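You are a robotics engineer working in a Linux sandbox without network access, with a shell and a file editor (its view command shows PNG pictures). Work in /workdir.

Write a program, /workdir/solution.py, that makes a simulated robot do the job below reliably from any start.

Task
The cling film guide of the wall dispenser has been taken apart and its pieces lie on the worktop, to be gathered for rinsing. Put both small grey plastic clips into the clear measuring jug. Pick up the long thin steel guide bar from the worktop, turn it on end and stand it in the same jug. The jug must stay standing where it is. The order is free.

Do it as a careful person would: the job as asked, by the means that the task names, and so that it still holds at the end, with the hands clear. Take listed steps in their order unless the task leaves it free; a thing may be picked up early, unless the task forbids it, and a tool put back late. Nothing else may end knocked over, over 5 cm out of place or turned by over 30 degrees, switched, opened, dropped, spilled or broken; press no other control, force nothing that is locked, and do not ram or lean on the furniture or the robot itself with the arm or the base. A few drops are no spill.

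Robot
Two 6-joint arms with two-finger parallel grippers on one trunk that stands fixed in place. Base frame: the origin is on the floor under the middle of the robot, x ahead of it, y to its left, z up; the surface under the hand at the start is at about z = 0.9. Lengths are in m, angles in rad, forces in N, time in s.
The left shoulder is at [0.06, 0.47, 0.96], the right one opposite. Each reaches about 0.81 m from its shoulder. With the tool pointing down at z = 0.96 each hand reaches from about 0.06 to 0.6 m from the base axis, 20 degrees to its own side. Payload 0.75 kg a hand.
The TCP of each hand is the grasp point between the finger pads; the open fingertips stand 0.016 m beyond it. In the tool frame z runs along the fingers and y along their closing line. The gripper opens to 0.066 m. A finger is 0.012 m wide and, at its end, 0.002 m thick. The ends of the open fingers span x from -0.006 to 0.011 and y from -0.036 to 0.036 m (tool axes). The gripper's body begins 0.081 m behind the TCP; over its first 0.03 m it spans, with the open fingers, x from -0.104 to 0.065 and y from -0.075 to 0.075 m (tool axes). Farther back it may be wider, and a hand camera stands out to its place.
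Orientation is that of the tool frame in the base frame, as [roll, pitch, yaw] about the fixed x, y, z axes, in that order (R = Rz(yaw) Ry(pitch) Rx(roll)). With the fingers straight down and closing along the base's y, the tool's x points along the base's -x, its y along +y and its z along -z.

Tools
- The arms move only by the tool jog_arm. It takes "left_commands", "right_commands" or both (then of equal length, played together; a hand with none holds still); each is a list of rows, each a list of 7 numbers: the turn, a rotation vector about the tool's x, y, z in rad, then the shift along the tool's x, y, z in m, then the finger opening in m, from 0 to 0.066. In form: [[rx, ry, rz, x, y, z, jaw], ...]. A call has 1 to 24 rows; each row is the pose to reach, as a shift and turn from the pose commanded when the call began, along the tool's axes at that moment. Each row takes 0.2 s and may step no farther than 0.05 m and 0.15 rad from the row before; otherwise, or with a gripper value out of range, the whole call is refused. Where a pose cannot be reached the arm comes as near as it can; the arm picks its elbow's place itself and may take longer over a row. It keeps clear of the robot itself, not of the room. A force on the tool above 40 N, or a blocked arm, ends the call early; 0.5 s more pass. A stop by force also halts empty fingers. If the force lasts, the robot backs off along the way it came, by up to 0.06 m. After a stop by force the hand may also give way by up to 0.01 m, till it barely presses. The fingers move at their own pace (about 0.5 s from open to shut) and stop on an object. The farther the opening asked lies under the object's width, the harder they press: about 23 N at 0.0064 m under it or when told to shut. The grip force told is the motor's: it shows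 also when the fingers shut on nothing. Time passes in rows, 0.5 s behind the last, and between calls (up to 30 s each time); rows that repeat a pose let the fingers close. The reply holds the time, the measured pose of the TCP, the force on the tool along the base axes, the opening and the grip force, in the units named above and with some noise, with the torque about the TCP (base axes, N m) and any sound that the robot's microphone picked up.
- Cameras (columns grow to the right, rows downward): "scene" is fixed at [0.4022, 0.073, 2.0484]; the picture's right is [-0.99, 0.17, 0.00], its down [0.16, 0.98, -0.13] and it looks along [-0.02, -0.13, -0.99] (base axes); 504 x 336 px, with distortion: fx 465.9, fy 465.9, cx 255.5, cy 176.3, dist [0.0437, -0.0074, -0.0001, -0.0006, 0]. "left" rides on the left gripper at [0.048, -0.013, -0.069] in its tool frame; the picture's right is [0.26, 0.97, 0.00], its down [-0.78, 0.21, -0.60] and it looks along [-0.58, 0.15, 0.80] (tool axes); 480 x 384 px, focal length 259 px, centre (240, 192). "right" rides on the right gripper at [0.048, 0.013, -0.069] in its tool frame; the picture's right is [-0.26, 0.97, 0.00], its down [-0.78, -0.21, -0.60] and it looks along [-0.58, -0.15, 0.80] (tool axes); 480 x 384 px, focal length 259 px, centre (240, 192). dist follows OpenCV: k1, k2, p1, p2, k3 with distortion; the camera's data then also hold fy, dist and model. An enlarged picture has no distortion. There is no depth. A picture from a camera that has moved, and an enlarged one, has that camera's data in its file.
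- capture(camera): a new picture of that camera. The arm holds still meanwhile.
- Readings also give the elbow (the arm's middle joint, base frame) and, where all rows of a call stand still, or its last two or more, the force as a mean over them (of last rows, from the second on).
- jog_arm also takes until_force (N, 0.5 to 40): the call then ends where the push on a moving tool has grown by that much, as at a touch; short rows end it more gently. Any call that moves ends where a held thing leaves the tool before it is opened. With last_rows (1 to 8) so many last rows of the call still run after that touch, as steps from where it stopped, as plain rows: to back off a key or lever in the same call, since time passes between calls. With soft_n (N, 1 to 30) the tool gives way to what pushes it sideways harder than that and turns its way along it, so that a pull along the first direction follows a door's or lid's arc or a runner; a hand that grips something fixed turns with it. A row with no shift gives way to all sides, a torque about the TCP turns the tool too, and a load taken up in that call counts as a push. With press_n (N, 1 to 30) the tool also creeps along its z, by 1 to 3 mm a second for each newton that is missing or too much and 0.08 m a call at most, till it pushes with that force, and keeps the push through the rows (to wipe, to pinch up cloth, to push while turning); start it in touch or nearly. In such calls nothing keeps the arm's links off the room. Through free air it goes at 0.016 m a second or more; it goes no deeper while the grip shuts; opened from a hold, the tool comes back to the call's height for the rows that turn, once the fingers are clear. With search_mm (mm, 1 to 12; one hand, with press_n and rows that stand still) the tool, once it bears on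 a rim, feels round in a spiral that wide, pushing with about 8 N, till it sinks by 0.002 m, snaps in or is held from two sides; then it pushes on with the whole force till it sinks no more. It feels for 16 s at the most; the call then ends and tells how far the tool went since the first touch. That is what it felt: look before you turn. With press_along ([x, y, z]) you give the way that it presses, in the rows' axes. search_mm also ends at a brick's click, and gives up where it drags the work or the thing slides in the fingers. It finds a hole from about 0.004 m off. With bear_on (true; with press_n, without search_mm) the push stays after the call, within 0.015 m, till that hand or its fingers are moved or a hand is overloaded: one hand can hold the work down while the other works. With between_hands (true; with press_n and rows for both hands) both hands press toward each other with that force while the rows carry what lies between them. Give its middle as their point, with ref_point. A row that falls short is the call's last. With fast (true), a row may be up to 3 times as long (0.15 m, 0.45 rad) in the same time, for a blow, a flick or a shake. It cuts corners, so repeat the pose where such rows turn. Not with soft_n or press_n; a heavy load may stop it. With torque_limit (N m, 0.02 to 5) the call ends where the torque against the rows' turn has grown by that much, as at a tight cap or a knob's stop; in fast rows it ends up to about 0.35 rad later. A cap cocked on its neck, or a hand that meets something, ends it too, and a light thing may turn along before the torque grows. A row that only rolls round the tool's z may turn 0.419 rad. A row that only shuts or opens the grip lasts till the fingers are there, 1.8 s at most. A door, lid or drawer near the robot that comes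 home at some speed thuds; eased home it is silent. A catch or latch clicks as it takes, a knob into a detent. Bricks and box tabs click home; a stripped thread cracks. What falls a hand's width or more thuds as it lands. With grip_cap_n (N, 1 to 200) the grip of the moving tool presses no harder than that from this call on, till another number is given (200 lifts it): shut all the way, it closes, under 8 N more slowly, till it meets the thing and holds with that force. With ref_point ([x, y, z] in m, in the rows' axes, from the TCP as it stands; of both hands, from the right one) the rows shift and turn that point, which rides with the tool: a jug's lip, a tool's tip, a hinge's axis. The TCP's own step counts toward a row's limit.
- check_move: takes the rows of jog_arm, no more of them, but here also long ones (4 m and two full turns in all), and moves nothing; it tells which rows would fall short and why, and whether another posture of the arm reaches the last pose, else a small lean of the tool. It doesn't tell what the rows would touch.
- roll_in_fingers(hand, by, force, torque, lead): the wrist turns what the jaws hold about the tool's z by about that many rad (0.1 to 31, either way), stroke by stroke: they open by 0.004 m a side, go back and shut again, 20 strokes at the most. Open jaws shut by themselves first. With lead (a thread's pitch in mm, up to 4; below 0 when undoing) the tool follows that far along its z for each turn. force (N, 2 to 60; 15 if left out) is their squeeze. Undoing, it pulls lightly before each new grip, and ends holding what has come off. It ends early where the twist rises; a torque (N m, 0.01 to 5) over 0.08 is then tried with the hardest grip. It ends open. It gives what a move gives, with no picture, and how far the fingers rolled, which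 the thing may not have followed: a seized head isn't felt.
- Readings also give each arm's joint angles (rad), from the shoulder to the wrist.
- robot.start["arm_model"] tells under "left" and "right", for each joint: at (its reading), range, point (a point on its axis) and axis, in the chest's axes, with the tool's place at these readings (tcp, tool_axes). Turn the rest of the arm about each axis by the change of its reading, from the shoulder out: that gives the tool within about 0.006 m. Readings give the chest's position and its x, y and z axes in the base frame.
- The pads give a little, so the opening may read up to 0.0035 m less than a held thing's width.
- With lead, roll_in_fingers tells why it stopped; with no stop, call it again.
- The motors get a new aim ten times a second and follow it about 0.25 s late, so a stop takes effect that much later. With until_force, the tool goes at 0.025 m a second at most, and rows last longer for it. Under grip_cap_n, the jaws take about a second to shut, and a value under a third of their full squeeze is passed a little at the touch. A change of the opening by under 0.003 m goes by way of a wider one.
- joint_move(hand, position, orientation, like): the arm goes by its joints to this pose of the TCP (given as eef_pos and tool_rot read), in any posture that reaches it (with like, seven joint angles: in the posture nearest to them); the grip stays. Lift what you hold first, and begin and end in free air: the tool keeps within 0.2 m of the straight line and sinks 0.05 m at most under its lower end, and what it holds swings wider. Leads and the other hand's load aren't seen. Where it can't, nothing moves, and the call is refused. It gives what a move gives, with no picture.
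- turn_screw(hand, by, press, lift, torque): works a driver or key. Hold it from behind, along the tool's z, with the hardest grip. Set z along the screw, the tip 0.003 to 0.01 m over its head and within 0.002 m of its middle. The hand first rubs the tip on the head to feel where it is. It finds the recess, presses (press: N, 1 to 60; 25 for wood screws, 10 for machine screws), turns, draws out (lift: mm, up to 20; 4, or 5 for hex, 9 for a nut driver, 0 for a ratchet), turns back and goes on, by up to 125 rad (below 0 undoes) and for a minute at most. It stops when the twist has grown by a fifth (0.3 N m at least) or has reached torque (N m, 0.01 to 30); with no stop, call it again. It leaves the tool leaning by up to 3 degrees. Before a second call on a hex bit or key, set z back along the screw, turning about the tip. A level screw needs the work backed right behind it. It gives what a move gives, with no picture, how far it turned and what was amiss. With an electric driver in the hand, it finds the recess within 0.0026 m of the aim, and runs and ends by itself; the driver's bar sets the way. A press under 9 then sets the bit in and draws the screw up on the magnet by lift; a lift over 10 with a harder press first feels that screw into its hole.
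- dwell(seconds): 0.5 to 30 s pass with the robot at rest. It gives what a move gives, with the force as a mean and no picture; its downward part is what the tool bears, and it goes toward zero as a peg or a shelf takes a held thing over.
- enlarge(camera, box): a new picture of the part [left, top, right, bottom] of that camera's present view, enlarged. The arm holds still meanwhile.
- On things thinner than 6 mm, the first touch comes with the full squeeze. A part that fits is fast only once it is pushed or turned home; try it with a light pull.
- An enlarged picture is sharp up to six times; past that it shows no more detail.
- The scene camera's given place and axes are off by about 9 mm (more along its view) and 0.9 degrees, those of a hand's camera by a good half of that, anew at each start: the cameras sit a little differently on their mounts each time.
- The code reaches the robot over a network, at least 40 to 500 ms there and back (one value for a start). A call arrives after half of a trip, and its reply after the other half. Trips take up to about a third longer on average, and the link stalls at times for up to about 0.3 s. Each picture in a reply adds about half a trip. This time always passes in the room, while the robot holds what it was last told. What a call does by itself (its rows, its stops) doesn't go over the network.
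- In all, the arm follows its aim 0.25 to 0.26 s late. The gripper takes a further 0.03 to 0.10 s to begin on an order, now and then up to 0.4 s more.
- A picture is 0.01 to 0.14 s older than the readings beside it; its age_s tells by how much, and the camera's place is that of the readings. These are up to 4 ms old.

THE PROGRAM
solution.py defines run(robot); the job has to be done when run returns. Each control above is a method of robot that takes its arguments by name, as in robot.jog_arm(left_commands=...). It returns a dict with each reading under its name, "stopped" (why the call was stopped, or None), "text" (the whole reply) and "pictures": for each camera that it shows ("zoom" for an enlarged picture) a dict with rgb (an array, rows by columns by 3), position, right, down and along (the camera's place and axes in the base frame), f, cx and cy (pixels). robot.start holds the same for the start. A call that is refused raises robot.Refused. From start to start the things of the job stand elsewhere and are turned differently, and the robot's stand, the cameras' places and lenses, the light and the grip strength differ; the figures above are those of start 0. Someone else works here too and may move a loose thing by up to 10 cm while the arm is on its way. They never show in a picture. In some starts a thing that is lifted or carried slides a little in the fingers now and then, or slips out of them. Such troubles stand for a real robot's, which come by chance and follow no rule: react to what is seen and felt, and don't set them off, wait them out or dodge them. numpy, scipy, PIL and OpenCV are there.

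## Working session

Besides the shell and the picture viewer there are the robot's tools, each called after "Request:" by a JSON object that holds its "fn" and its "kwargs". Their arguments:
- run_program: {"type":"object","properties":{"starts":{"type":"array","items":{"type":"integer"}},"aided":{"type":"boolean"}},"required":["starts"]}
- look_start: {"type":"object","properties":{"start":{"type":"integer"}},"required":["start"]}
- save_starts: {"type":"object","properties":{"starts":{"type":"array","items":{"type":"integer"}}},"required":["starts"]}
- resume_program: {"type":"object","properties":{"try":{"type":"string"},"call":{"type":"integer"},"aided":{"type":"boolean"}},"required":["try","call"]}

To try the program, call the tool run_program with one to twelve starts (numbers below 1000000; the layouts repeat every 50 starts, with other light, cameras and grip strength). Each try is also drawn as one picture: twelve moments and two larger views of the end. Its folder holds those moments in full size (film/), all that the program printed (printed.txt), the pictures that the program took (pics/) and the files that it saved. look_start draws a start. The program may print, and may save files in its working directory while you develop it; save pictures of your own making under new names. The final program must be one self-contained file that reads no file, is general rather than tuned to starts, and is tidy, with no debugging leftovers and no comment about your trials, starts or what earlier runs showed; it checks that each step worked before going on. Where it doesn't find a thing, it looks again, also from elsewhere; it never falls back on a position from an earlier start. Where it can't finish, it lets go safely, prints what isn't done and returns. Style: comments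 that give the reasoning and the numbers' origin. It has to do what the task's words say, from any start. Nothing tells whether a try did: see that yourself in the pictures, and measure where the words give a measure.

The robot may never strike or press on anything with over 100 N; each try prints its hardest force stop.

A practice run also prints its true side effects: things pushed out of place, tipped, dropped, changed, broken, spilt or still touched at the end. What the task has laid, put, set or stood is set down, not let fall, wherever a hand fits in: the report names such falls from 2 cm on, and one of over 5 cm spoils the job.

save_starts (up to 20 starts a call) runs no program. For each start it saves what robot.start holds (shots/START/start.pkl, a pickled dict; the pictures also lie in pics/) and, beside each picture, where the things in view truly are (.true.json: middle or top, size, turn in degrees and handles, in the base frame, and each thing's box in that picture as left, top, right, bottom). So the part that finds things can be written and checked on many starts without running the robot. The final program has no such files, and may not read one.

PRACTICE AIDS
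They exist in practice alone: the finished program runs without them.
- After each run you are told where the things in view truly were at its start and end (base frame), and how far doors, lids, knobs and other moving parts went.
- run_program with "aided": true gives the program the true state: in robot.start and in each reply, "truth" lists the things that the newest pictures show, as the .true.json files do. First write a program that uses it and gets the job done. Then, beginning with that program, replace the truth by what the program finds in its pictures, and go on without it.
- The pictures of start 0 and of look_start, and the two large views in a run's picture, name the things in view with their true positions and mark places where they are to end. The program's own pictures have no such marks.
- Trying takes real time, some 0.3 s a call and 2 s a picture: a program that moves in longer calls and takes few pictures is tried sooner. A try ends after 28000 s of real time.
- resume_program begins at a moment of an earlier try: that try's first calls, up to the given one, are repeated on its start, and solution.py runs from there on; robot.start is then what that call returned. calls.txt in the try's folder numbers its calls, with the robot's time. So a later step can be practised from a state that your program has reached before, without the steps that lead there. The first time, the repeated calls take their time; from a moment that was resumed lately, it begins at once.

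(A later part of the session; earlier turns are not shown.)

View /workdir/dev/m.png

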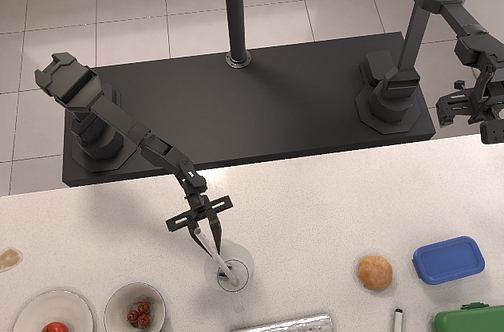

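```bash
cd /workdir && cat src/00_head.py src/10_vision.py
```

```text
"""Gather the two film clips and the guide bar in the measuring jug.

The scene camera finds the things; the hand's own camera guides the last centimetres of each
grasp; the worktop and the jug's floor are found by touch.  The clips go first, because the
standing bar would be in the hand's way.  The scene is looked at afresh before every step, so a
thing that was moved, missed or lost on the way is simply fetched from where it then lies.

Lengths are in m, angles in rad, places in the base frame.
"""
from functools import lru_cache
from itertools import product

import cv2
import numpy as np
from scipy import ndimage
from scipy.optimize import least_squares
from scipy.spatial.transform import Rotation

UP = np.array([0.0, 0.0, 1.0])
DEG, MM = np.pi / 180, 0.001
TOP = 0.9                                   # the worktop's height, from the task

# Sizes of the things, measured on the things themselves.
CLIP_LENGTH, CLIP_RADIUS = 0.030, 0.0082    # a tube, slit along its underside
BAR_LENGTH, BAR_RADIUS = 0.367, 0.007
JUG_HEIGHT, JUG_FLOOR = 0.145, 0.004        # of the rim and of the floor, over the worktop
JUG_FOOT, JUG_RIM = 0.044, 0.060            # outer radii
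JUG_RING = 0.0407                           # radius of the dark line round its floor
HANDLE = np.array([[0.060, 0, 0.125], [0.092, 0, 0.125], [0.092, 0, 0.045]])    # middle lines,
SPOUT = np.array([[0.060, 0, 0.130], [0.073, 0, 0.145]])                        # from the foot
CLUTTER = TOP + 0.07                        # the top of the bowls, boxes and fruit round about
RIM = TOP + JUG_HEIGHT
LYING = TOP + 0.007                         # height of the axis of a clip or bar that lies flat

# The hand, in its tool frame, from the robot's description.
JAW_OPEN = 0.066
TIP = np.array([0.001, 0.0, 0.016])         # the middle between the fingers' ends
PAD = np.array([0.001, 0.0, 0.008])         # where a lying thing's axis is, the tips being down

AREA = (0.14, -0.56), (0.90, 0.56)          # corners of what the arms can reach, and a little more


class Setback(Exception):
    """A step did not work; the job goes on with a fresh look at the scene."""


# ---------------------------------------------------------------- geometry

def unit(v):
    v = np.asarray(v, float)
    return v / np.linalg.norm(v)


def level(v):
    return np.array([v[0], v[1], 0.0])


def heading(angle):
    return np.array([np.cos(angle), np.sin(angle), 0.0])


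def bearing(v):
    return float(np.arctan2(v[1], v[0]))


def turn(axis, angle):
    """Rotation about the x, y or z axis (0, 1, 2)."""
    i, j = (axis + 1) % 3, (axis + 2) % 3
    m = np.eye(3)
    m[i, i] = m[j, j] = np.cos(angle)
    m[j, i] = np.sin(angle)
    m[i, j] = -m[j, i]
    return m


def frame(z, x):
    """Axes as columns: z as given, x as near to the given one as it can be."""
    z = unit(z)
    x = unit(x - (x @ z) * z)
    return np.column_stack([x, np.cross(z, x), z])


def turn_between(first, second):
    """Rotation vector from one orientation to another, in the axes of the first."""
    return Rotation.from_matrix(first.T @ second).as_rotvec()


def pose_between(first, second, part):
    rest = Rotation.from_rotvec(part * turn_between(first[1], second[1])).as_matrix()
    return first[0] + part * (second[0] - first[0]), first[1] @ rest


def shifted(pose, by):
    return pose[0] + by, pose[1]


def placed(points, pose):
    return pose[0] + points @ pose[1].T


def off_segment(points, a, b):
    """Distance of each point from the segment a-b."""
    d = np.subtract(b, a)
    t = np.clip((points - a) @ d / (d @ d), 0, 1)
    return np.linalg.norm(points - a - t[..., None] * d, axis=-1)


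class Rod:
    """A clip or the bar: its middle, the direction of its axis, its length and radius."""

    def __init__(self, middle, axis, length, radius):
        self.middle, self.axis = np.array(middle, float), unit(axis)
        self.length, self.radius = length, radius

    def ends(self):
        return self.middle - self.axis * self.length / 2, self.middle + self.axis * self.length / 2

    def points(self):
        return np.linspace(*self.ends(), max(3, int(self.length / 0.015)))

    def gap(self, points):
        return off_segment(points, *self.ends()) - self.radius

    def in_tool(self, pose):
        return Rod((self.middle - pose[0]) @ pose[1], self.axis @ pose[1], self.length, self.radius)

    def carried(self, pose):
        return Rod(pose[0] + pose[1] @ self.middle, pose[1] @ self.axis, self.length, self.radius)


def clip_at(middle, yaw):
    return Rod(middle, heading(yaw), CLIP_LENGTH, CLIP_RADIUS)


def bar_at(middle, yaw):
    return Rod(middle, heading(yaw), BAR_LENGTH, BAR_RADIUS)


class Jug:
    """The jug: the foot of its axis, and the directions in which its handle may point."""

    def __init__(self, foot, handles):
        self.foot, self.handles = np.array([foot[0], foot[1], TOP]), np.array(handles)

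    def gap(self, points):
        """Distance of each point from the wall, the handle and the spout opposite it."""
        rel = points - self.foot
        out, around = np.hypot(rel[:, 0], rel[:, 1]), np.arctan2(rel[:, 1], rel[:, 0])
        gaps = [off_segment(np.column_stack([out, rel[:, 2]]), (JUG_FOOT, 0.0), (JUG_RIM, JUG_HEIGHT))]
        facing = np.cos(around[:, None] - self.handles)
        for cosine, line, half_width in ((facing.max(axis=1), HANDLE, 0.01), (-facing.min(axis=1), SPOUT, 0.0)):
            local = np.column_stack([out * cosine, out * np.sqrt(1 - cosine ** 2), rel[:, 2]])
            gaps += [off_segment(local, a, b) - half_width for a, b in zip(line, line[1:])]
        return np.min(gaps, axis=0)


# ---------------------------------------------------------------- seeing

def blur(picture, sigma):
    return cv2.GaussianBlur(picture.astype(np.float32), (0, 0), sigma)


def disc(radius):
    return cv2.getStructuringElement(cv2.MORPH_ELLIPSE, (2 * radius + 1, 2 * radius + 1))


def grown(mask, radius):
    return cv2.dilate(mask.astype(np.uint8), disc(radius)) > 0


def thick(mask, radius):
    """The parts of a mask that a disc of this radius fits in."""
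    return cv2.morphologyEx(mask.astype(np.uint8), cv2.MORPH_OPEN, disc(radius)) > 0


def large(mask, area):
    """The connected parts of a mask that have at least this many pixels."""
    parts, _ = ndimage.label(mask)
    return mask & (np.bincount(parts.ravel())[parts] >= area)


def shrunk(picture, times):
    return cv2.resize(picture.astype(np.float32), None, fx=1 / times, fy=1 / times,
                      interpolation=cv2.INTER_AREA)


def spread(colours, known, sigma):
    """A smooth field through the known pixels, carried on over the others."""
    total = cv2.resize(blur(shrunk(np.dstack([colours * known[..., None], known]), 4), sigma / 4),
                       known.shape[::-1])
    return total[..., :3] / (total[..., 3:] + 1e-6)


def cast(points, eye, height):
    """Where the rays from the eye through the points meet a level plane."""
    return eye + (points - eye) * (height - eye[2]) / (points[..., 2:] - eye[2])


def circle(radius, height, count=24):
    return np.array([heading(a) * radius + UP * height for a in np.arange(count) * 2 * np.pi / count])


class View:
    """A picture without distortion, and the camera that took it."""

    def __init__(self, picture):
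        # As logarithms, brightness and colour cast are mere offsets; the 6 calms the grain in black.
        self.light = np.log(picture["rgb"].astype(np.float32) + 6)
        self.eye = np.array(picture["position"], float)
        self.axes = np.column_stack([picture["right"], picture["down"], picture["along"]])
        self.lens = np.array([[picture["f"], 0, picture["cx"] - 0.5],
                              [0, picture["f"], picture["cy"] - 0.5], [0, 0, 1]])

    def pixels(self, points):
        seen = (points - self.eye) @ self.axes @ self.lens.T
        return seen[..., :2] / seen[..., 2:]

    def flat(self, corner, shape):
        """The picture laid on the level plane through `corner`, and which part of that it covers."""
        warp = self.lens @ self.axes.T @ np.column_stack([[0, MM, 0], [MM, 0, 0], corner - self.eye])
        how = dict(M=warp, dsize=shape[::-1], flags=cv2.INTER_LINEAR | cv2.WARP_INVERSE_MAP)
        ahead = warp[2, 0] * np.arange(shape[1]) + warp[2, 1] * np.arange(shape[0])[:, None] + warp[2, 2] > 0
        seen = cv2.warpPerspective(np.ones(self.light.shape[:2], np.float32), **how) > 0.5
        return cv2.warpPerspective(self.light, borderMode=cv2.BORDER_REPLICATE, **how), seen & ahead

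    def fingertip(self, expected, way, radius):
        """The pixel of a black finger that lies farthest along `way` near the expected one.

        Returns None where the black runs on to the edge of the search, as before a dark ground.
        """
        grey = self.light.mean(axis=2)
        rows, columns = np.nonzero(large(thick(grey < np.percentile(grey, 80) - 0.7, 1), 3000))
        off = np.column_stack([columns, rows]) - expected
        off = off[np.linalg.norm(off, axis=1) < radius]
        if len(off) == 0:
            return None
        ahead = off @ unit(way)
        tip = off[ahead > ahead.max() - 1].mean(axis=0)
        return expected + tip + unit(way) if np.linalg.norm(tip) < 0.85 * radius else None


class Chart:
    """Views from one place, laid flat at the height of lying things, a pixel to the millimetre.

    Rows run along x and columns along y.  Each pixel is told as its difference from the bare
    worktop there: `shade` in brightness, `blue` and `green` in tint (0.1 is a tenth).
    """

    def __init__(self, views, low, high):
        self.corner, self.eye = np.array([low[0], low[1], LYING]), views[0].eye
        shape = tuple(4 * int(round((high[i] - low[i]) / MM / 4)) for i in (0, 1))
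        whole, self.seen = views[0].flat(self.corner, shape)
        light = whole.copy()
        for view in views[1:]:              # enlarged parts: each has an exposure of its own
            part, seen = view.flat(self.corner, shape)
            light[seen] = (part + spread(whole - part, seen & self.seen, 40))[seen]
        if not self.seen.any():
            raise Setback("the camera does not see the worktop")

        # The worktop is the commonest bright colour; then it is followed into light and shadow.
        smooth, colours = blur(light, 1.5), light[self.seen][::7]
        grey = colours.mean(axis=1)
        worktop = np.median(colours[grey >= np.percentile(grey, 85) - 0.5], axis=0)
        for shade, tint, sigma in ((0.45, 0.13, 40), (0.12, 0.05, 30)):
            off = smooth - worktop
            bare = self.seen & (np.abs(off.mean(axis=2)) < shade) & (np.ptp(off, axis=2) < tint)
            worktop = worktop + spread(light - worktop, bare, sigma)
        self.shade = blur((light - worktop).mean(axis=2), 0.7)
        red, green, blue = cv2.split(blur(light - worktop, 1.0))
        self.blue, self.green = blue - (red + green) / 2, green - (red + blue) / 2
        # The robot is black, under half as bright as the worktop; nothing shows behind it.  The
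        # inside of an upturned clip is as dark, but even two of them cover under 1000 pixels.
        self.black = large(thick(self.shade < -0.75, 2), 1000)
        self.open = self.seen & ~grown(self.black | ~self.seen, 3)

    def spot(self, pixels):
        return self.corner + np.insert(np.asarray(pixels, float) * MM, 2, 0, axis=-1)

    def pixels(self, points):
        return (cast(points, self.eye, LYING) - self.corner)[..., :2] / MM

    def read(self, layer, points):
        return ndimage.map_coordinates(layer, np.moveaxis(self.pixels(points), -1, 0), float, order=0)

    def covered(self, points):
        """Mask of what a convex thing with these points hides."""
        mask = np.zeros(self.seen.shape, np.uint8)
        cv2.fillConvexPoly(mask, cv2.convexHull(self.pixels(points)[:, ::-1].round().astype(np.int32)), 1)
        return mask > 0

    # ---- clips

    def clip_mask(self):
        """The clips' grey plastic is 0.1 bluer than the worktop, the blue crockery far more so."""
        crockery = grown(thick((self.blue > 0.22) & ~self.black, 1), 6)
        return thick(self.seen & (self.blue > 0.045) & ~self.black & ~crockery, 2)

    def clips(self):
        """The clips in view, the surest first."""
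        parts, _ = ndimage.label(self.clip_mask())
        found = []
        for index, box in enumerate(ndimage.find_objects(parts), 1):
            box = tuple(slice(max(0, side.start - 12), side.stop + 12) for side in box)
            part, blue = parts[box] == index, self.blue[box]
            around = grown(part, 10) & ~grown(part, 4) & self.open[box] & (parts[box] == 0)
            # A clip covers 500 pixels when it lies, 200 on end; a bluish shadow has no clear edge.
            if not 150 < part.sum() < 1600 or around.sum() < 50:
                continue
            ground = np.median(blue[around])
            if np.median(blue[part]) < ground + 0.05 or np.percentile(blue[part], 95) > ground + 0.17:
                continue
            points = self.spot(np.argwhere(part) + [box[0].start, box[1].start])
            fits = [self.fit_clip(points)]
            if fits[0][1] > 0.002 and part.sum() > 700:     # two that touch
                rel = points - points.mean(axis=0)
                side = rel @ np.linalg.svd(rel, full_matrices=False)[2][0] > 0
                fits = [self.fit_clip(points[half]) for half in (side, ~side)]
            found += fits
        # A whole clip fits its outline to 0.0014 m; one that is partly hidden fits worse.
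        return [clip for clip, misfit in sorted(found, key=lambda fit: fit[1]) if misfit < 0.0028]

    def fit_clip(self, points):
        """The clip, lying or on end, whose outline reaches as far as these points; and the misfit."""
        ways, middle = circle(1.0, 0.0), points.mean(axis=0)
        on_end = np.vstack([circle(CLIP_RADIUS, end * CLIP_LENGTH / 2) for end in (-1, 1)])
        lying = np.maximum(on_end[:, ::-1], [-1, -1, TOP - LYING])
        shapes = [(heading(yaw), lying @ turn(2, yaw).T) for yaw in np.arange(0, 180, 3) * DEG]
        shapes.append((UP, on_end + UP * (TOP + CLIP_LENGTH / 2 - LYING)))
        reach, fits = (points @ ways.T).max(axis=0), []
        for axis, shape in shapes:
            miss = reach - (cast(middle + shape, self.eye, LYING) @ ways.T).max(axis=0)
            shift = 2 * miss @ ways / len(ways)
            rest = miss - ways @ shift
            fits.append((Rod(middle + shift, axis, CLIP_LENGTH, CLIP_RADIUS),
                         rest.std() + 0.3 * abs(rest.mean()) + 0.0005 * axis[2]))
        return min(fits, key=lambda fit: fit[1])

    def clips_in(self, jug):
        """How many clips lie in the jug; a patch well over one clip's area is two that touch."""
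        parts, _ = ndimage.label(self.clip_mask() & self.covered(jug.foot + circle(JUG_FOOT, 0.01)))
        areas = np.bincount(parts.ravel())[1:]
        return min(2, int((areas > 150).sum() + (areas > 700).sum()))

    # ---- jug

    def jug(self):
        """The jug, by the thin dark ring round its floor, or None.

        The ring is 0.2 darker than its sides, the worktop's speckles far less; a whole ring
        scores 0.12, and nothing else over 0.05.  Round fruit has an edge as well, but is coloured.
        """
        line = np.minimum(cv2.morphologyEx(self.shade, cv2.MORPH_BLACKHAT, disc(3)), 0.15) * self.open
        off = np.abs(np.hypot(*np.mgrid[-50:51, -50:51]) - JUG_RING / MM)
        on, beside = np.exp(-off ** 2 / 2), np.exp(-(off - 4.5) ** 2 / 2)
        score = cv2.filter2D(line, -1, on / on.sum() - beside / beside.sum())
        score *= cv2.blur(np.float32(np.hypot(self.blue, self.green) > 0.25), (61, 61)) < 0.2
        best = np.unravel_index(score.argmax(), score.shape)
        shown = self.read(self.open, self.spot(best) + circle(JUG_RING, 0.0)).mean()
        if score[best] < max(0.035, 0.06 * shown):
            return None
        foot = level(cast(self.spot(best), self.eye, TOP + JUG_FLOOR / 2)) + TOP * UP
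        return Jug(foot, self.handles(foot))

    def behind_jug(self, foot):
        return self.covered(foot + np.vstack([circle(JUG_FOOT, 0.0), circle(JUG_RIM, JUG_HEIGHT)]))

    def handles(self, foot):
        """The directions in which the handle may point: its clear plastic is 0.012 greener than
        what lies beside it.  Where it would be hidden, the picture speaks neither for nor against.
        """
        plain = self.open & ~grown(self.behind_jug(foot), 4) & (np.abs(self.green) < 0.03)
        line = np.vstack([np.linspace(a, b, 12) for a, b in zip(HANDLE, HANDLE[1:])])
        angles = np.arange(0, 360, 6) * DEG
        points = np.array([[foot + line @ turn(2, angle + side * DEG).T for side in (0, -20, 20)]
                           for angle in angles])
        shown, green = self.read(plain, points) > 0.99, self.read(blur(self.green, 2), points)
        beside = (green * shown)[:, 1:].sum(axis=1) / np.maximum(1, shown[:, 1:].sum(axis=1))
        votes = (np.clip(green[:, 0] - beside, 0, 0.01) - 0.004) * shown[:, 0]
        score = votes.sum(axis=1)
        return angles[score > score.max() - 0.025]

    # ---- bar

    def streaks(self):
        """The direction of the streaks at each pixel, as a complex number at twice their angle.

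        Steel mirrors the room as streaks along its length.  With the angle doubled, both sides
        of a streak add up, while the worktop's speckles cancel.
        """
        slope = (cv2.Sobel(self.shade, -1, 0, 1) + 1j * cv2.Sobel(self.shade, -1, 1, 0)) / 8
        size = np.abs(slope) + 1e-9
        return -np.minimum(size / 0.05, 1) * (slope / size) ** 2 * self.open

    def band(self, yaws, length, ends, step, allowed):
        """The best place for a streaky band as wide as the bar: its score, middle and yaw.

        Streaks beside the band (the foil roll, the drawers' handles) count against it, and with
        `ends` also those that run on past it (the worktop's edge).  `step` is the search's grid
        in pixels, `allowed` a mask for the middle.
        """
        streaks = self.streaks()
        cosine, sine = shrunk(streaks.real, step), shrunk(streaks.imag, step)
        half = int((length / 2 + 0.045) / MM / step)
        x, y = np.mgrid[-half:half + 1, -half:half + 1] * MM * step
        allowed = shrunk(allowed, step) > 0.5
        best = -1.0, None, None
        for yaw in yaws:
            along, across = np.abs(x * np.cos(yaw) + y * np.sin(yaw)), np.abs(y * np.cos(yaw) - x * np.sin(yaw))
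            strip = np.clip((0.011 - across) / 0.006, 0, 1)
            inside, past = strip * (along < length / 2), strip * (np.abs(along - length / 2 - 0.022) < 0.02)
            beside = (np.abs(across - 0.023) < 0.007) & (along < length / 2)
            kernel = (inside - ends * past) / inside.sum() - 1.5 * beside / beside.sum()
            score = cv2.filter2D(cosine * np.cos(2 * yaw) + sine * np.sin(2 * yaw), -1, kernel,
                                 borderType=cv2.BORDER_CONSTANT) * allowed
            at = np.unravel_index(score.argmax(), score.shape)
            if score[at] > best[0]:
                best = score[at], self.spot((np.array(at) + 0.5) * step - 0.5), yaw
        return best

    def bar(self):
        """The bar, if it lies in view and within the arms' reach; then it scores 0.4 or more.

        A stretch of the worktop's edge may come near that, but has no two ends of its own.
        """
        allowed, found = np.zeros(self.seen.shape, bool), []
        allowed[:int((0.75 - self.corner[0]) / MM)] = True
        while len(found) < 3 and not (found and sum(self.bar_ends(found[-1])) == 2):
            score, middle, yaw = self.band(np.arange(0, 180, 1.5) * DEG, BAR_LENGTH, 2.0, 2, allowed)
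            if score < 0.3:
                break
            found.append(bar_at(middle, yaw))
            allowed &= ~grown(self.covered(found[-1].points()), 20)
        return max(found, key=lambda bar: sum(self.bar_ends(bar)), default=None)

    def bar_ends(self, bar):
        """For each end of a lying bar that is in view, whether the streaks do stop there.

        At a true end they drop by 0.45 or more; 0.03 m off it, by 0.15 at most.
        """
        along = (self.streaks() * np.exp(-2j * bearing(bar.axis))).real
        patch = np.array([bar.axis * a + np.cross(UP, bar.axis) * b for a, b in
                          product(np.arange(-10, 11) * MM, np.arange(-8, 9) * MM)])
        stops = []
        for way in (-bar.axis, bar.axis):
            inside, past = (bar.middle + way * (BAR_LENGTH / 2 + out) + patch for out in (-0.016, 0.016))
            if self.read(self.open, np.vstack([inside, past])).mean() > 0.9:
                stops.append(self.read(along, inside).mean() - max(0, self.read(along, past).mean()) > 0.25)
        return stops

    def bar_near(self, bar, point):
        """The bar as a hand sees it: a stretch near `point` tells its side and yaw, or None."""
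        x, y = np.ogrid[:self.seen.shape[0], :self.seen.shape[1]]
        row, column = self.pixels(point)
        yaws = bearing(bar.axis) + np.arange(-18, 19) * DEG
        score, middle, yaw = self.band(yaws, 0.14, 0.0, 1, np.hypot(x - row, y - column) < 55)
        if score < 0.25:
            return None
        axis = heading(yaw)
        return bar_at(middle + axis * ((point - middle) @ axis + (bar.middle - point) @ bar.axis), yaw)

    def changed(self, earlier, near):
        """How surely (0 to 1) each pixel near a point shows a thing that the earlier chart lacks.

        Upright, the bar mirrors the worktop and hardly stands out.  But the worktop's speckles
        cancel between two pictures, down to the camera's grain, except where it hides them: there
        three times as much is left, and more.  Only fine detail counts, as shadows are soft.
        """
        both = self.open & earlier.open
        step = self.shade - earlier.shade
        fine = blur(np.abs(step - blur(step, 2.5)), 1.7) + 1e-4
        grain = np.percentile(fine[self.covered(near + circle(0.08, 0.0))], 30)
        return np.where(both, np.clip(np.log2(fine / grain / 1.8), 0, 1), 0.5)

    def bare(self, jug):
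        """Distance of each pixel from anything but bare worktop."""
        busy = ~self.open | (np.abs(blur(self.shade, 1.5)) > 0.15) | self.covered(jug.foot + circle(JUG_FOOT, 0.0))
        return ndimage.distance_transform_edt(~busy) * MM

    def held_foot(self, bar, jug, earlier):
        """Where the foot of the held bar is, taking its height as expected; None if unseen.

        It is sought as the round end of a band of changed pixels that comes from the hand.  Only
        bare worktop has a vote: where there is contrast, the arm's shadow makes changes too.
        """
        foot = bar.ends()[0]
        at = self.pixels(foot)
        radius = BAR_RADIUS / MM * (self.eye[2] - LYING) / (self.eye[2] - foot[2])
        toward = self.pixels(bar.middle) - at
        bare = earlier.bare(jug)
        vote = (2 * self.changed(earlier, foot) - 1) * (bare > 0.004)
        grid = np.moveaxis(np.mgrid[-50:51, -50:51], 0, -1).astype(float)
        x, y = np.ogrid[:vote.shape[0], :vote.shape[1]]
        off = np.hypot(x - at[0], y - at[1])
        best = 0.0, None
        for angle in bearing(toward) + np.linspace(-1, 1, 13) * np.arctan2(50, np.linalg.norm(toward)):
            way = heading(angle)[:2]
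            out = off_segment(grid, np.zeros(2), 40 * way) - radius - 2
            inside, around = out < 0, (out > 3) & (out < 12) & (grid @ way < 20)
            score = cv2.filter2D(vote.astype(np.float32), -1, inside / inside.sum() - around / around.sum())
            score = (score / 2 - 0.1 * (off / 70) ** 2) * (off < 80)
            if score.max() > best[0]:
                best = score.max(), np.unravel_index(score.argmax(), score.shape)
        if best[0] < 0.6 or bare[best[1]] < 0.016:          # the bar may run on unseen from there
            return None
        return cast(self.spot(best[1]), self.eye, foot[2])

    def leaning_bar(self, jug, earlier):
        """The bar if it stands in the jug, its foot at one wall and its side on the rim opposite."""
        changed, best = blur(self.changed(earlier, jug.foot), 2), (0.0, None)
        for azimuth, lean, aside in product(np.arange(0, 360, 3) * DEG, (27, 32, 37), (-0.012, 0, 0.012)):
            side = heading(azimuth)
            axis = side * np.sin(lean * DEG) + UP * np.cos(lean * DEG)
            foot = jug.foot + JUG_FLOOR * UP + (BAR_RADIUS - JUG_RING) * side + aside * np.cross(UP, side)
            bar = Rod(foot + axis * BAR_LENGTH / 2, axis, BAR_LENGTH, BAR_RADIUS)
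            points = bar.points()[4:]       # the foot is dimmed by the jug
            shown = self.read(self.open, points)
            spacing = np.linalg.norm(np.diff(self.pixels(points), axis=0), axis=1).mean() * MM
            score = ((self.read(changed, points) - 0.6) * shown).sum() * spacing
            if score > best[0]:
                best = score, bar
        # Even leaning toward the camera, it shows over 0.08 m; that scores 0.03.
        return best[1] if best[0] > 0.02 else None

    # ---- everything else

    def clutter(self):
        """A function for the distance of points from the crockery and food, which are coloured."""
        coloured = large(self.open & (np.hypot(self.blue, self.green) > 0.25), 200)
        away = ndimage.distance_transform_edt(~coloured) * MM

        def gap(points):
            at = self.pixels(points * [1, 1, 0] + (CLUTTER - 0.02) * UP).astype(int)
            rows, columns = np.clip(at, 0, np.array(away.shape) - 1).T
            return np.hypot(away[rows, columns], np.maximum(0, points[:, 2] - CLUTTER))
        return gap


class Overhead:
    """The scene camera.  Enlarged three times, it has about a pixel to the millimetre."""

    def __init__(self, robot):
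        self.robot = robot
        self.size = np.array(robot.start["pictures"]["scene"]["rgb"].shape[1::-1])

    def view(self, low, high):
        box = [int(round(v)) for v in (*low, *high)]
        return View(self.robot.enlarge(camera="scene", box=box)["pictures"]["zoom"])

    def chart(self, points=None):
        """The worktop: the whole picture, and those ninths of it enlarged that hold the points."""
        if points is None:
            points = np.array(list(product(*(np.linspace(a, b, 12)[1:-1] for a, b in zip(*AREA)), [TOP])))
        views = [self.view((0, 0), self.size)]
        at = np.clip(views[0].pixels(points), 0, self.size)
        for corner in product((0.0, 0.32, 0.64), repeat=2):
            low, high = self.size * corner, self.size * np.add(corner, 0.36)
            if np.all((at >= low) & (at <= high), axis=1).any():
                views.append(self.view(low, high))
        return Chart(views, *AREA)
```

```bash
cd /workdir && cat src/20_arm.py src/40_plan.py
```

```text
# ---------------------------------------------------------------- the arms

# The tool's axes with all wrist joints at zero, in the forearm's axes (x along the forearm).
FLANGE = np.array([[0.0, 0.0, 1.0], [0.0, 1.0, 0.0], [-1.0, 0.0, 0.0]])
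MOVING = [0, 1, 3, 4, 5, 6]                 # the third of the seven listed joints is fixed


@lru_cache(maxsize=None)
def hand_points(jaw):
    """Points on the fingers, the gripper's body and its camera, in the tool frame.

    The fingers are wedges that widen from their ends to 0.06 m by 0.035 m; the body is a cross
    of the rail (along y) and a bracket (along x), as wide as the robot's description says.
    """
    points = []
    for z in np.linspace(TIP[2], -0.075, 8):
        part = min(1.0, (TIP[2] - z) / 0.07)
        points += [(TIP[0] + sx * (0.007 + 0.023 * part), sy * (jaw / 2 + 0.002 + 0.033 * part), z)
                   for sx in (-1, 0, 1) for sy in (-1, 1)]
    for z in (-0.081, -0.115):
        points += product((-0.035, 0.0, 0.035), np.linspace(-0.075, 0.075, 9), [z])
        points += product(np.linspace(-0.104, 0.065, 10), (-0.03, 0.0, 0.03), [z])
    points += product((0.035, 0.063), (-0.026, 0.0, 0.026), (-0.057, -0.081))
    points += product((-0.04, 0.04), (-0.04, 0.04), (-0.14, -0.17, -0.2, -0.23))
    return np.array(points)


class Arm:
    """One arm: its kinematics, its newest readings and its moves."""

    def __init__(self, robot, name):
        self.robot, self.name, self.reply, self.jaw = robot, name, robot.start, JAW_OPEN
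        self.load = None                    # what the hand holds, as a Rod in the tool frame
        self.grasp = None                   # and how it was taken
        self.mounts = []                    # measurements of how far its camera sits off its place
        model, chest = robot.start["arm_model"][name], np.array(robot.start["chest position"])
        point, at = np.array(model["point"]) + chest, model["at"]
        upper, fore = point[3] - point[1], point[5] - point[3]
        self.shoulder, self.range = point[1], np.array(model["range"])[MOVING]
        self.upper, self.fore = np.linalg.norm(upper), np.linalg.norm(fore)
        self.hand = np.linalg.norm(model["tcp"] + chest - point[5])
        self.mirror = np.sign(model["axis"][0][2])      # one arm is the other's mirror image
        self.upper_rise = np.arctan2(upper[2], upper[0]) + at[1]        # at zero readings
        self.fore_rise = np.arctan2(fore[2], fore[0]) + at[1] + at[3]
        self.home = self.joints
        self.measure_mount(View(robot.start["pictures"][name]))

    @property
    def joints(self):
        return np.array(self.reply[self.name + "_joint angles"])[MOVING]

    @property
    def pose(self):
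        return (np.array(self.reply[self.name + "_eef_pos"]),
                Rotation.from_euler("xyz", self.reply[self.name + "_tool_rot"]).as_matrix())

    @property
    def width(self):
        return self.reply[self.name + "_gripper_width"]

    def forward(self, q):
        """The tool's pose at joint angles q, and the elbow's place."""
        swing = turn(2, self.mirror * q[0])
        elbow = self.shoulder + (swing @ turn(1, q[1] - self.upper_rise))[:, 0] * self.upper
        fore = swing @ turn(1, q[1] + q[2] - self.fore_rise)
        axes = fore @ turn(0, self.mirror * q[3]) @ turn(1, q[4]) @ turn(0, self.mirror * q[5]) @ FLANGE
        return (elbow + fore[:, 0] * self.fore + axes[:, 2] * self.hand, axes), elbow

    def solve(self, pose, spare=0.02):
        """Joint angles for a pose, or None.

        Only the posture of the start is used (elbow up, wrist bent one way by 0.25 rad or more),
        so that no path crosses a singular pose.  `spare` of the reach, and a like part of each
        joint's range, is kept for corrections.
        """
        wrist = pose[0] - pose[1][:, 2] * self.hand - self.shoulder
        far, a, b = np.linalg.norm(wrist), self.upper, self.fore
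        if not 0.2 < far < a + b - spare:
            return None
        swing, rise = bearing(wrist), np.arcsin(wrist[2] / far)
        upper = rise + np.arccos((a * a + far * far - b * b) / (2 * a * far))
        fore = rise - np.arccos((b * b + far * far - a * a) / (2 * b * far))
        m = (turn(2, swing) @ turn(1, -fore)).T @ pose[1] @ FLANGE.T
        q = np.array([self.mirror * swing, self.upper_rise - upper,
                      self.fore_rise - self.upper_rise + upper - fore,
                      self.mirror * np.arctan2(m[1, 0], -m[2, 0]), np.arccos(np.clip(m[0, 0], -1, 1)),
                      self.mirror * np.arctan2(m[0, 1], m[0, 2])])
        margin = 5 * spare
        inside = np.all(q > self.range[:, 0] + margin) and np.all(q < self.range[:, 1] - margin)
        return q if inside and q[4] > 0.15 + margin else None

    def solve_all(self, poses, spare=0.02):
        """Joint angles for a chain of poses, or None if one fails or a joint would wrap round."""
        chain = []
        for pose in poses:
            q = self.solve(pose, spare)
            if q is None or (chain and np.abs(q - chain[-1]).max() > 1.5):
                return None
            chain.append(q)
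        return chain

    def measure_mount(self, view):
        """Note the shift of the camera that puts the fingers' near corners where they show.

        The camera sits some millimetres off its given place, too much for so small a clip.
        """
        corners = np.array([[0.007, side * (self.width / 2 + 0.001), TIP[2]] for side in (-1, 1)])
        pointing = corners + [[0.0016, 0.0011, 0], [0.0016, -0.0011, 0]]    # halving each corner
        expected = view.pixels(placed(corners, self.pose))
        tips = [view.fingertip(pixel, ahead - pixel, 55)
                for pixel, ahead in zip(expected, view.pixels(placed(pointing, self.pose)))]
        if all(tip is not None for tip in tips):
            fit = least_squares(lambda shift: (view.pixels(placed(corners - shift, self.pose)) - tips).ravel(),
                                np.zeros(3))
            if np.linalg.norm(fit.fun) < 1.8 and np.linalg.norm(fit.x) < 0.025:
                self.mounts.append(fit.x)

    def chart(self, low, high):
        """What the hand's camera sees of the worktop between two corners."""
        view = View(self.robot.capture(camera=self.name)["pictures"][self.name])
        if self.load is None and self.pose[0][2] > CLUTTER:     # lower down, shadows blunt the tips
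            self.measure_mount(view)
        if self.mounts:
            view.eye += self.pose[1] @ np.median(self.mounts, axis=0)
        return Chart([view], low, high)

    def jog(self, rows, **options):
        rows = [[float(v) for v in row] for row in rows]
        self.reply = self.robot.jog_arm(**{self.name + "_commands": rows}, **options)
        return self.reply["stopped"]

    def follow(self, path, pace=1.0, **options):
        """Run along path(0..1), a pose; returns why the move was stopped, or None.

        At pace 1 a row takes 0.035 m or 0.12 rad at most, which leaves room under the limits of
        0.05 m and 0.15 rad; the move starts and ends more slowly, so that nothing is flung.
        """
        parts = np.linspace(0, 1, 121)      # 120 divides evenly among a route's legs
        poses = [path(t) for t in parts]
        steps = [max(np.linalg.norm(b[0] - a[0]) / 0.035,
                     np.linalg.norm(turn_between(a[1], b[1])) / 0.12, 1e-6) / pace
                 for a, b in zip(poses, poses[1:])]
        run = np.concatenate([[0], np.cumsum(steps)])
        count = int(np.ceil(run[-1]))
        share = np.ones(count) if count < 3 else np.array([0.4] + [1] * count + [0.4])
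        marks = np.concatenate([[0], np.cumsum(share)]) * run[-1] / share.sum()
        poses = [path(t) for t in np.interp(marks, run, parts)]
        for first in range(0, len(poses) - 1, 24):
            p, axes = poses[first]
            stop = self.jog([[*turn_between(axes, b), *((a - p) @ axes), self.jaw]
                             for a, b in poses[first + 1:first + 25]], **options)
            if stop:
                return stop
        return None

    def check(self, stop):
        if self.load is not None and (self.width < 0.005 or "left the" in (stop or "")):
            self.load = None
            raise Setback("the %s hand lost what it held" % self.name)
        if stop:
            raise Setback("the %s arm was stopped: %s" % (self.name, stop))

    def line(self, goal, pace=1.0):
        start = self.pose
        self.check(self.follow(lambda t: pose_between(start, goal, t), pace))

    def settle(self, goal, within=0.002, pace=1.0):
        """Go straight to a pose and work off what the soft joints leave, up to 0.01 m."""
        self.line(goal, pace)
        for _ in range(3):
            if np.linalg.norm(goal[0] - self.pose[0]) < within:
                break
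            self.line(pose_between(self.pose, goal, 0.8))

    def swing(self, stations, pace=1.0):
        """Go by the joints through a list of joint angles."""
        stations = np.array([self.joints] + list(stations))
        marks = np.linspace(0, 1, len(stations))
        self.check(self.follow(
            lambda t: self.forward([np.interp(t, marks, column) for column in stations.T])[0], pace))

    def touch_down(self, lowest):
        """Sink with a push of 3 N until the hand bears on something; False if it got to `lowest`.

        A plain stop on force would mistake the joints' friction for a touch; pressing discounts
        it.  Eight rows sink about 0.011 m, of which the first may all go into that friction.
        """
        for call in range(12):
            height = self.pose[0][2]
            if height < lowest:
                return False
            down = [float(v) for v in -UP @ self.pose[1]]
            self.check(self.jog([[0, 0, 0, 0, 0, 0, self.jaw]] * 8, press_n=3.0, press_along=down))
            if call and height - self.pose[0][2] < 0.001:
                return True
        return False

    def grip(self, jaw):
        """Open or shut the fingers; three rows give them the 0.5 s that they need."""
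        self.jaw = jaw
        self.jog([[0, 0, 0, 0, 0, 0, jaw]] * 3)


# ---------------------------------------------------------------- planning

class Room:
    """What the hands must keep off."""

    def __init__(self):
        self.jug = None
        self.standing = None                # the bar, once it leans in the jug
        self.lying = []                     # clips and bar on the worktop
        self.front = np.inf                 # the least x at which the worktop is known to be
        self.eye = None                     # the scene camera's place
        self.clutter = None                 # distance of points from everything else on it

    def gap(self, points):
        """Least distance of the points from the tall things."""
        gap = 1.0 if self.jug is None else self.jug.gap(points).min()
        if self.standing is not None:       # it may have rolled along the rim
            gap = min(gap, self.standing.gap(points).min() - 0.01)
        if self.clutter is not None:
            gap = min(gap, self.clutter(points).min())
        return gap


def clearances(arm, q, room):
    """How far the hand, the forearm and the load are, at joint angles q, from the tall things,
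    from the low ones (the foil roll is 0.04 m thick), from the robot itself, and from the
    dispenser's open lid, which hangs over the back of the worktop."""
    pose, elbow = arm.forward(q)
    wrist = pose[0] - pose[1][:, 2] * arm.hand
    points = np.vstack([placed(hand_points(max(arm.jaw, 0.02)), pose), np.linspace(elbow, wrist, 8) - 0.035 * UP])
    own = 1.0
    if arm.load is not None:
        load = arm.load.carried(pose).points()
        points = np.vstack([points, load])
        own = min(off_segment(load, elbow, wrist).min() - 0.03,
                  off_segment(load, arm.shoulder, elbow).min() - 0.04, load[:, 0].min() - 0.08)
    lid = np.maximum(0.72 - points[:, 0], 1.24 - points[:, 2]).min()
    return room.gap(points), points[:, 2].min() - TOP - 0.04, own, lid


def shortfall(arm, stations, room, wanted):
    """By how much a joint path misses the wanted clearance.

    Its ends may have less; away from them it has to gain a fifth of the way that it has gone.
    """
    path = np.vstack([np.linspace(a, b, 2 + int(np.abs(b - a).max() / 0.04))
                      for a, b in zip([arm.joints] + stations, stations)])
    gaps = np.array([clearances(arm, q, room) for q in path])
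    places = np.array([arm.forward(q)[0][0] for q in path])
    near_ends = [gaps[end] - 0.003 + np.linalg.norm(places - places[end], axis=1)[:, None] / 5 for end in (0, -1)]
    return (np.minimum(wanted, np.minimum(*near_ends)) - gaps).max()


def route(arm, goal, room):
    """Joint stations to the goal: straight if that is clear, else by way of a raised arm.

    Clear is 0.045 m: 0.02 for the error of a thing's place, the rest for the arm's sag, its
    own errors and its cutting of corners.
    """
    start, options, tried = arm.joints, [[goal]], []
    for lift, fold in product((0.15, 0.3, 0.5, 0.8), (0.0, 0.3, -0.25)):
        up = np.array([0, -lift, fold * lift * 2, 0, 0, 0])
        options += [[start + part * (goal - start) + up, goal] for part in (0.5, 0.2, 0.8)]
        options.append([start + up, goal + up, goal])
    for stations in options:
        if all(arm.solve(arm.forward(q)[0], 0.008) is not None for q in stations[:-1]):
            tried.append((shortfall(arm, stations, room, 0.045), stations))
            if tried[-1][0] <= 0:
                return stations
    _, stations = min(tried, key=lambda option: option[0])
    if shortfall(arm, stations, room, 0.012) > 0.004:
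        raise Setback("no clear way for the %s arm" % arm.name)
    return stations


class Grasp:
    """A way to take a lying thing from above, given relative to the thing.

    yaw: of the tool's x against the thing's axis; pitch: lean of the tool toward its x;
    roll: lean toward one finger; offset: of the grip from the thing's middle, along its axis.
    """

    def __init__(self, yaw, pitch, roll, offset, jaw):
        self.yaw, self.pitch, self.roll, self.offset, self.jaw = yaw, pitch, roll, offset, jaw
        self.cost = 0.0

    def pose(self, thing):
        axes = frame(-UP, heading(bearing(thing.axis) + self.yaw)) @ turn(0, self.roll) @ turn(1, -self.pitch)
        return thing.middle + thing.axis * self.offset - axes @ PAD, axes

    def way_in(self, thing):
        """Poses from which the hand looks at the thing, from afar and from close by, and the grip."""
        grip = self.pose(thing)
        return [shifted(grip, -0.08 * grip[1][:, 2] + 0.02 * UP), shifted(grip, 0.03 * UP), grip]


def tight_spots(arm, grasp, thing, room, others):
    """What the tight spots of a grasp cost; infinite if it is out of reach or strikes something."""
    poses = grasp.way_in(thing)
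    chain = arm.solve_all(poses)
    if chain is None:
        return np.inf
    hand = hand_points(grasp.jaw)
    gap = min(room.gap(placed(hand, pose)) for pose in poses[1:])
    gap = min(gap, room.gap(placed(hand_points(JAW_OPEN), poses[0])))
    body = placed(hand[hand[:, 2] < -0.03], poses[-1])
    if gap < 0.004 or body[:, 2].min() < TOP + 0.016:
        return np.inf
    fingers = placed(hand[hand[:, 2] > -0.03], poses[-1])
    beside = min([other.gap(fingers).min() for other in others], default=1.0)
    return 150 * max(0, 0.03 - gap) + 500 * max(0, 0.007 - beside) + 3 * (beside < 0.001) + 0.1 * abs(chain[0][5])


def ranked(arm, grasps, thing, room):
    """Those of the grasps that the arm can make, the best first."""
    others = [other for other in room.lying if other is not thing]
    for grasp in grasps:
        grasp.cost += tight_spots(arm, grasp, thing, room, others)
    return sorted((grasp for grasp in grasps if grasp.cost < np.inf), key=lambda grasp: grasp.cost)


def clip_grasps(arm, clip, room):
    """The grasps of a clip that this arm can make, the best first.

    Best is across the tube with the tool upright.  Leaning along the tube does little harm; a
    lean toward one finger lifts the other off the tube, and an askew grip must turn the clip.
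    """
    found = []
    for quarter, skew, pitch, roll, play in product(range(4), (0, -18, 18), (0, 12, 24, 33, -12, -22),
                                                    (0, -10, 10), (0.022, 0.013)):
        endwise = quarter % 2
        grasp = Grasp((90 * quarter + skew) * DEG, pitch * DEG, roll * DEG, 0.0,
                      play + (CLIP_LENGTH if endwise else 2 * CLIP_RADIUS))
        grasp.cost = 2.5 * endwise + abs(skew) / 15 + (pitch / 24) ** 2 + abs(roll) / 10 + 0.02 / play - 0.9
        found.append(grasp)
    return ranked(arm, found, clip, room)


def clip_release(arm, room):
    """The cost and the poses over and in the jug's mouth for letting a clip go, or None.

    The hand is wider than the jug, so only the fingers fit in: as deep as leaves 0.017 m all
    round, which covers the errors of the jug's place and of the hand's.  The farther the jug,
    the more the tool must lean, and the less deep it gets.
    """
    jug, hand, best = room.jug, hand_points(0.03), None
    outward = bearing(jug.foot - arm.shoulder)
    for side, lean, spin, past in product((0, -20, 20), range(10, 86, 5), (0, 140, -140), (0.01, -0.002, -0.014)):
        way = heading(outward + side * DEG)
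        axes = frame(way * np.sin(lean * DEG) - UP * np.cos(lean * DEG), -way) @ turn(2, spin * DEG)
        at_rim = (jug.foot + way * past + UP * JUG_HEIGHT - axes @ PAD, axes)
        for height in np.arange(0.05, -0.07, -0.005):
            pose, over = shifted(at_rim, height * UP), shifted(at_rim, max(height + 0.015, 0.04) * UP)
            if arm.solve_all([over, pose]) is None:
                continue
            if room.gap(placed(hand, pose)) < 0.017:
                break
            cost = 30 * height + 400 * max(0, height - 0.015) + abs(side) / 200 + abs(spin) / 500 + 10 * abs(past)
            if best is None or cost < best[0]:
                higher = shifted(over, 0.02 * UP)
                best = cost, over if arm.solve(higher) is None else higher, pose
    return best


def bar_way(jug, held, azimuth, spin):
    """Poses that stand the held bar in the jug: over it, in its mouth, low in it, on its floor.

    `held` is the bar in the tool frame, its axis from foot to top.  The bar ends leaning toward
    `azimuth`, with the hand turned round it by `spin` from its lower side.  Left alone it comes
    to rest at 32 degrees, its foot at the far wall.  It is brought to 18, with the foot 0.016 m
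    past the middle, which keeps 0.018 m from both the wall and the rim.
    """
    side = heading(azimuth)
    in_tool = frame(held.axis, np.array([0.0, 0.0, -1.0]))
    axes = frame(side * np.sin(18 * DEG) + UP * np.cos(18 * DEG), side) @ turn(2, spin) @ in_tool.T
    feet = (0.0, JUG_HEIGHT + 0.055), (0.0, JUG_HEIGHT - 0.03), (-0.016, 0.045), (-0.016, JUG_FLOOR + 0.003)
    return [(jug.foot + side * out + UP * height - axes @ held.ends()[0], axes) for out, height in feet]


def backed_off(pose):
    """Where the open fingers are clear of a bar that has sunk 0.03 m in between them."""
    return shifted(pose, -0.085 * pose[1][:, 2] + 0.01 * UP)


def hiding(held, pose, room):
    """How far the hand reaches into the scene camera's view of the bar's last 0.04 m."""
    foot = held.carried(pose).ends()[0]
    hand = cast(placed(hand_points(0.02), pose), room.eye, foot[2])
    return max(0.0, 0.04 - np.linalg.norm(hand - foot, axis=1).min())


def showing_pose(arm, over, room, chart, failed):
    """A pose level with `over` and near it, in which the scene camera sees the bar's foot before
    0.05 m of bare worktop; not near those in `failed`.  The arm errs much the same in both."""
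    bare, options = chart.bare(room.jug), []
    for shift in np.vstack([np.zeros(3)] + [circle(out, 0.0) for out in (0.02, 0.04, 0.06, 0.09, 0.12)]):
        pose = shifted(over, shift)
        q = arm.solve(pose)
        if q is not None and min(clearances(arm, q, room)) > 0.025:
            lacking = np.maximum(0, [0.05, 0.03, 0.015] - chart.read(bare, arm.load.carried(pose).points()[:9:4]))
            again = sum(np.linalg.norm(pose[0] - other[0]) < 0.05 for other in failed)
            options.append((np.linalg.norm(shift) + lacking @ [4, 2, 1] + 6 * hiding(arm.load, pose, room) + again, pose))
    return min(options, key=lambda option: option[0], default=(0, over))[1]


def bar_stand(arm, held, room, near):
    """The cost, azimuth and spin of the best way to stand the bar in the jug, or None."""
    hand, best = hand_points(0.045), None
    inward = bearing(arm.shoulder - room.jug.foot)
    for side, spin in product((0, -20, 20, -40, 40, -60, 60), (0, -15, 15, -30, 30)):
        poses = bar_way(room.jug, held, inward + side * DEG, spin * DEG)
        poses.append(backed_off(poses[-1]))
        chain = arm.solve_all(poses)
        if chain is None:
            continue
        points = np.vstack([placed(hand, pose) for pose in poses[2:]])
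        gap = min(room.gap(points), points[:, 2].min() - TOP - 0.02)
        cost = (abs(spin) / 20 + abs(side) / 60 + 150 * max(0, 0.025 - gap) + hiding(held, poses[0], room) * 40
                + 0.3 * np.abs(chain[0] - near)[3:].sum() + 4 * max(0, 0.55 - min(q[4] for q in chain)))
        if gap > 0.008 and (best is None or cost < best[0]):
            best = cost, inward + side * DEG, spin * DEG
    return best


def upright(held):
    """The held bar with its axis from foot to top; the top is on the hand camera's side."""
    return Rod(held.middle, held.axis * np.sign(held.axis[0]), held.length, held.radius)


def bar_grasps(arm, bar, room):
    """The grasps of the bar that this arm can make, the best first.

    The tool leans toward the bar's future top: the bar's lean in the jug then leaves the hand
    about level, clear of jug and worktop.  The grip is a little above the middle, so that the
    bar hangs foot down and the fingers stay well over the rim.
    """
    found = []
    for end, pitch, roll, offset in product((1, -1), (25, 32, 15), (0, -8, 8, -15, 15), (0.03, 0.05, 0.075)):
        grasp = Grasp(0.0 if end > 0 else np.pi, pitch * DEG, roll * DEG, end * offset, 0.038)
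        grasp.cost = abs(pitch - 25) / 15 + (roll / 10) ** 2 + (offset - 0.03) * 50
        found.append(grasp)
    return ranked(arm, found, bar, room)


def resting_place(arm, grasp, thing, room, takers=()):
    """Where this grasp can lay a thing down on free worktop, as a Rod; None if nowhere.

    Places in reach of both arms come first; each of `takers` must have a good grasp there.
    """
    others = [other for other in room.lying if other is not thing]
    places = sorted(product(np.arange(0.3, 0.6, 0.03), np.arange(-0.3, 0.31, 0.03)),
                    key=lambda place: place[0] + 1.5 * abs(place[1]))
    for place, yaw in product(places, np.arange(0, 360, 22.5) * DEG):
        laid = Rod([*place, LYING], heading(yaw), thing.length, thing.radius)
        points = laid.points()
        # Its own width from the edge, and room for the fingers of the next grasp.
        if (points[:, 0].min() < room.front + 0.05 or room.gap(points) < 0.05
                or any(other.gap(points).min() < 0.04 for other in others)):
            continue
        if tight_spots(arm, grasp, laid, room, others) < 1 and all(
                any(g.cost < 2.5 for g in clip_grasps(taker, laid, room)) for taker in takers):
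            return laid
    return None
```

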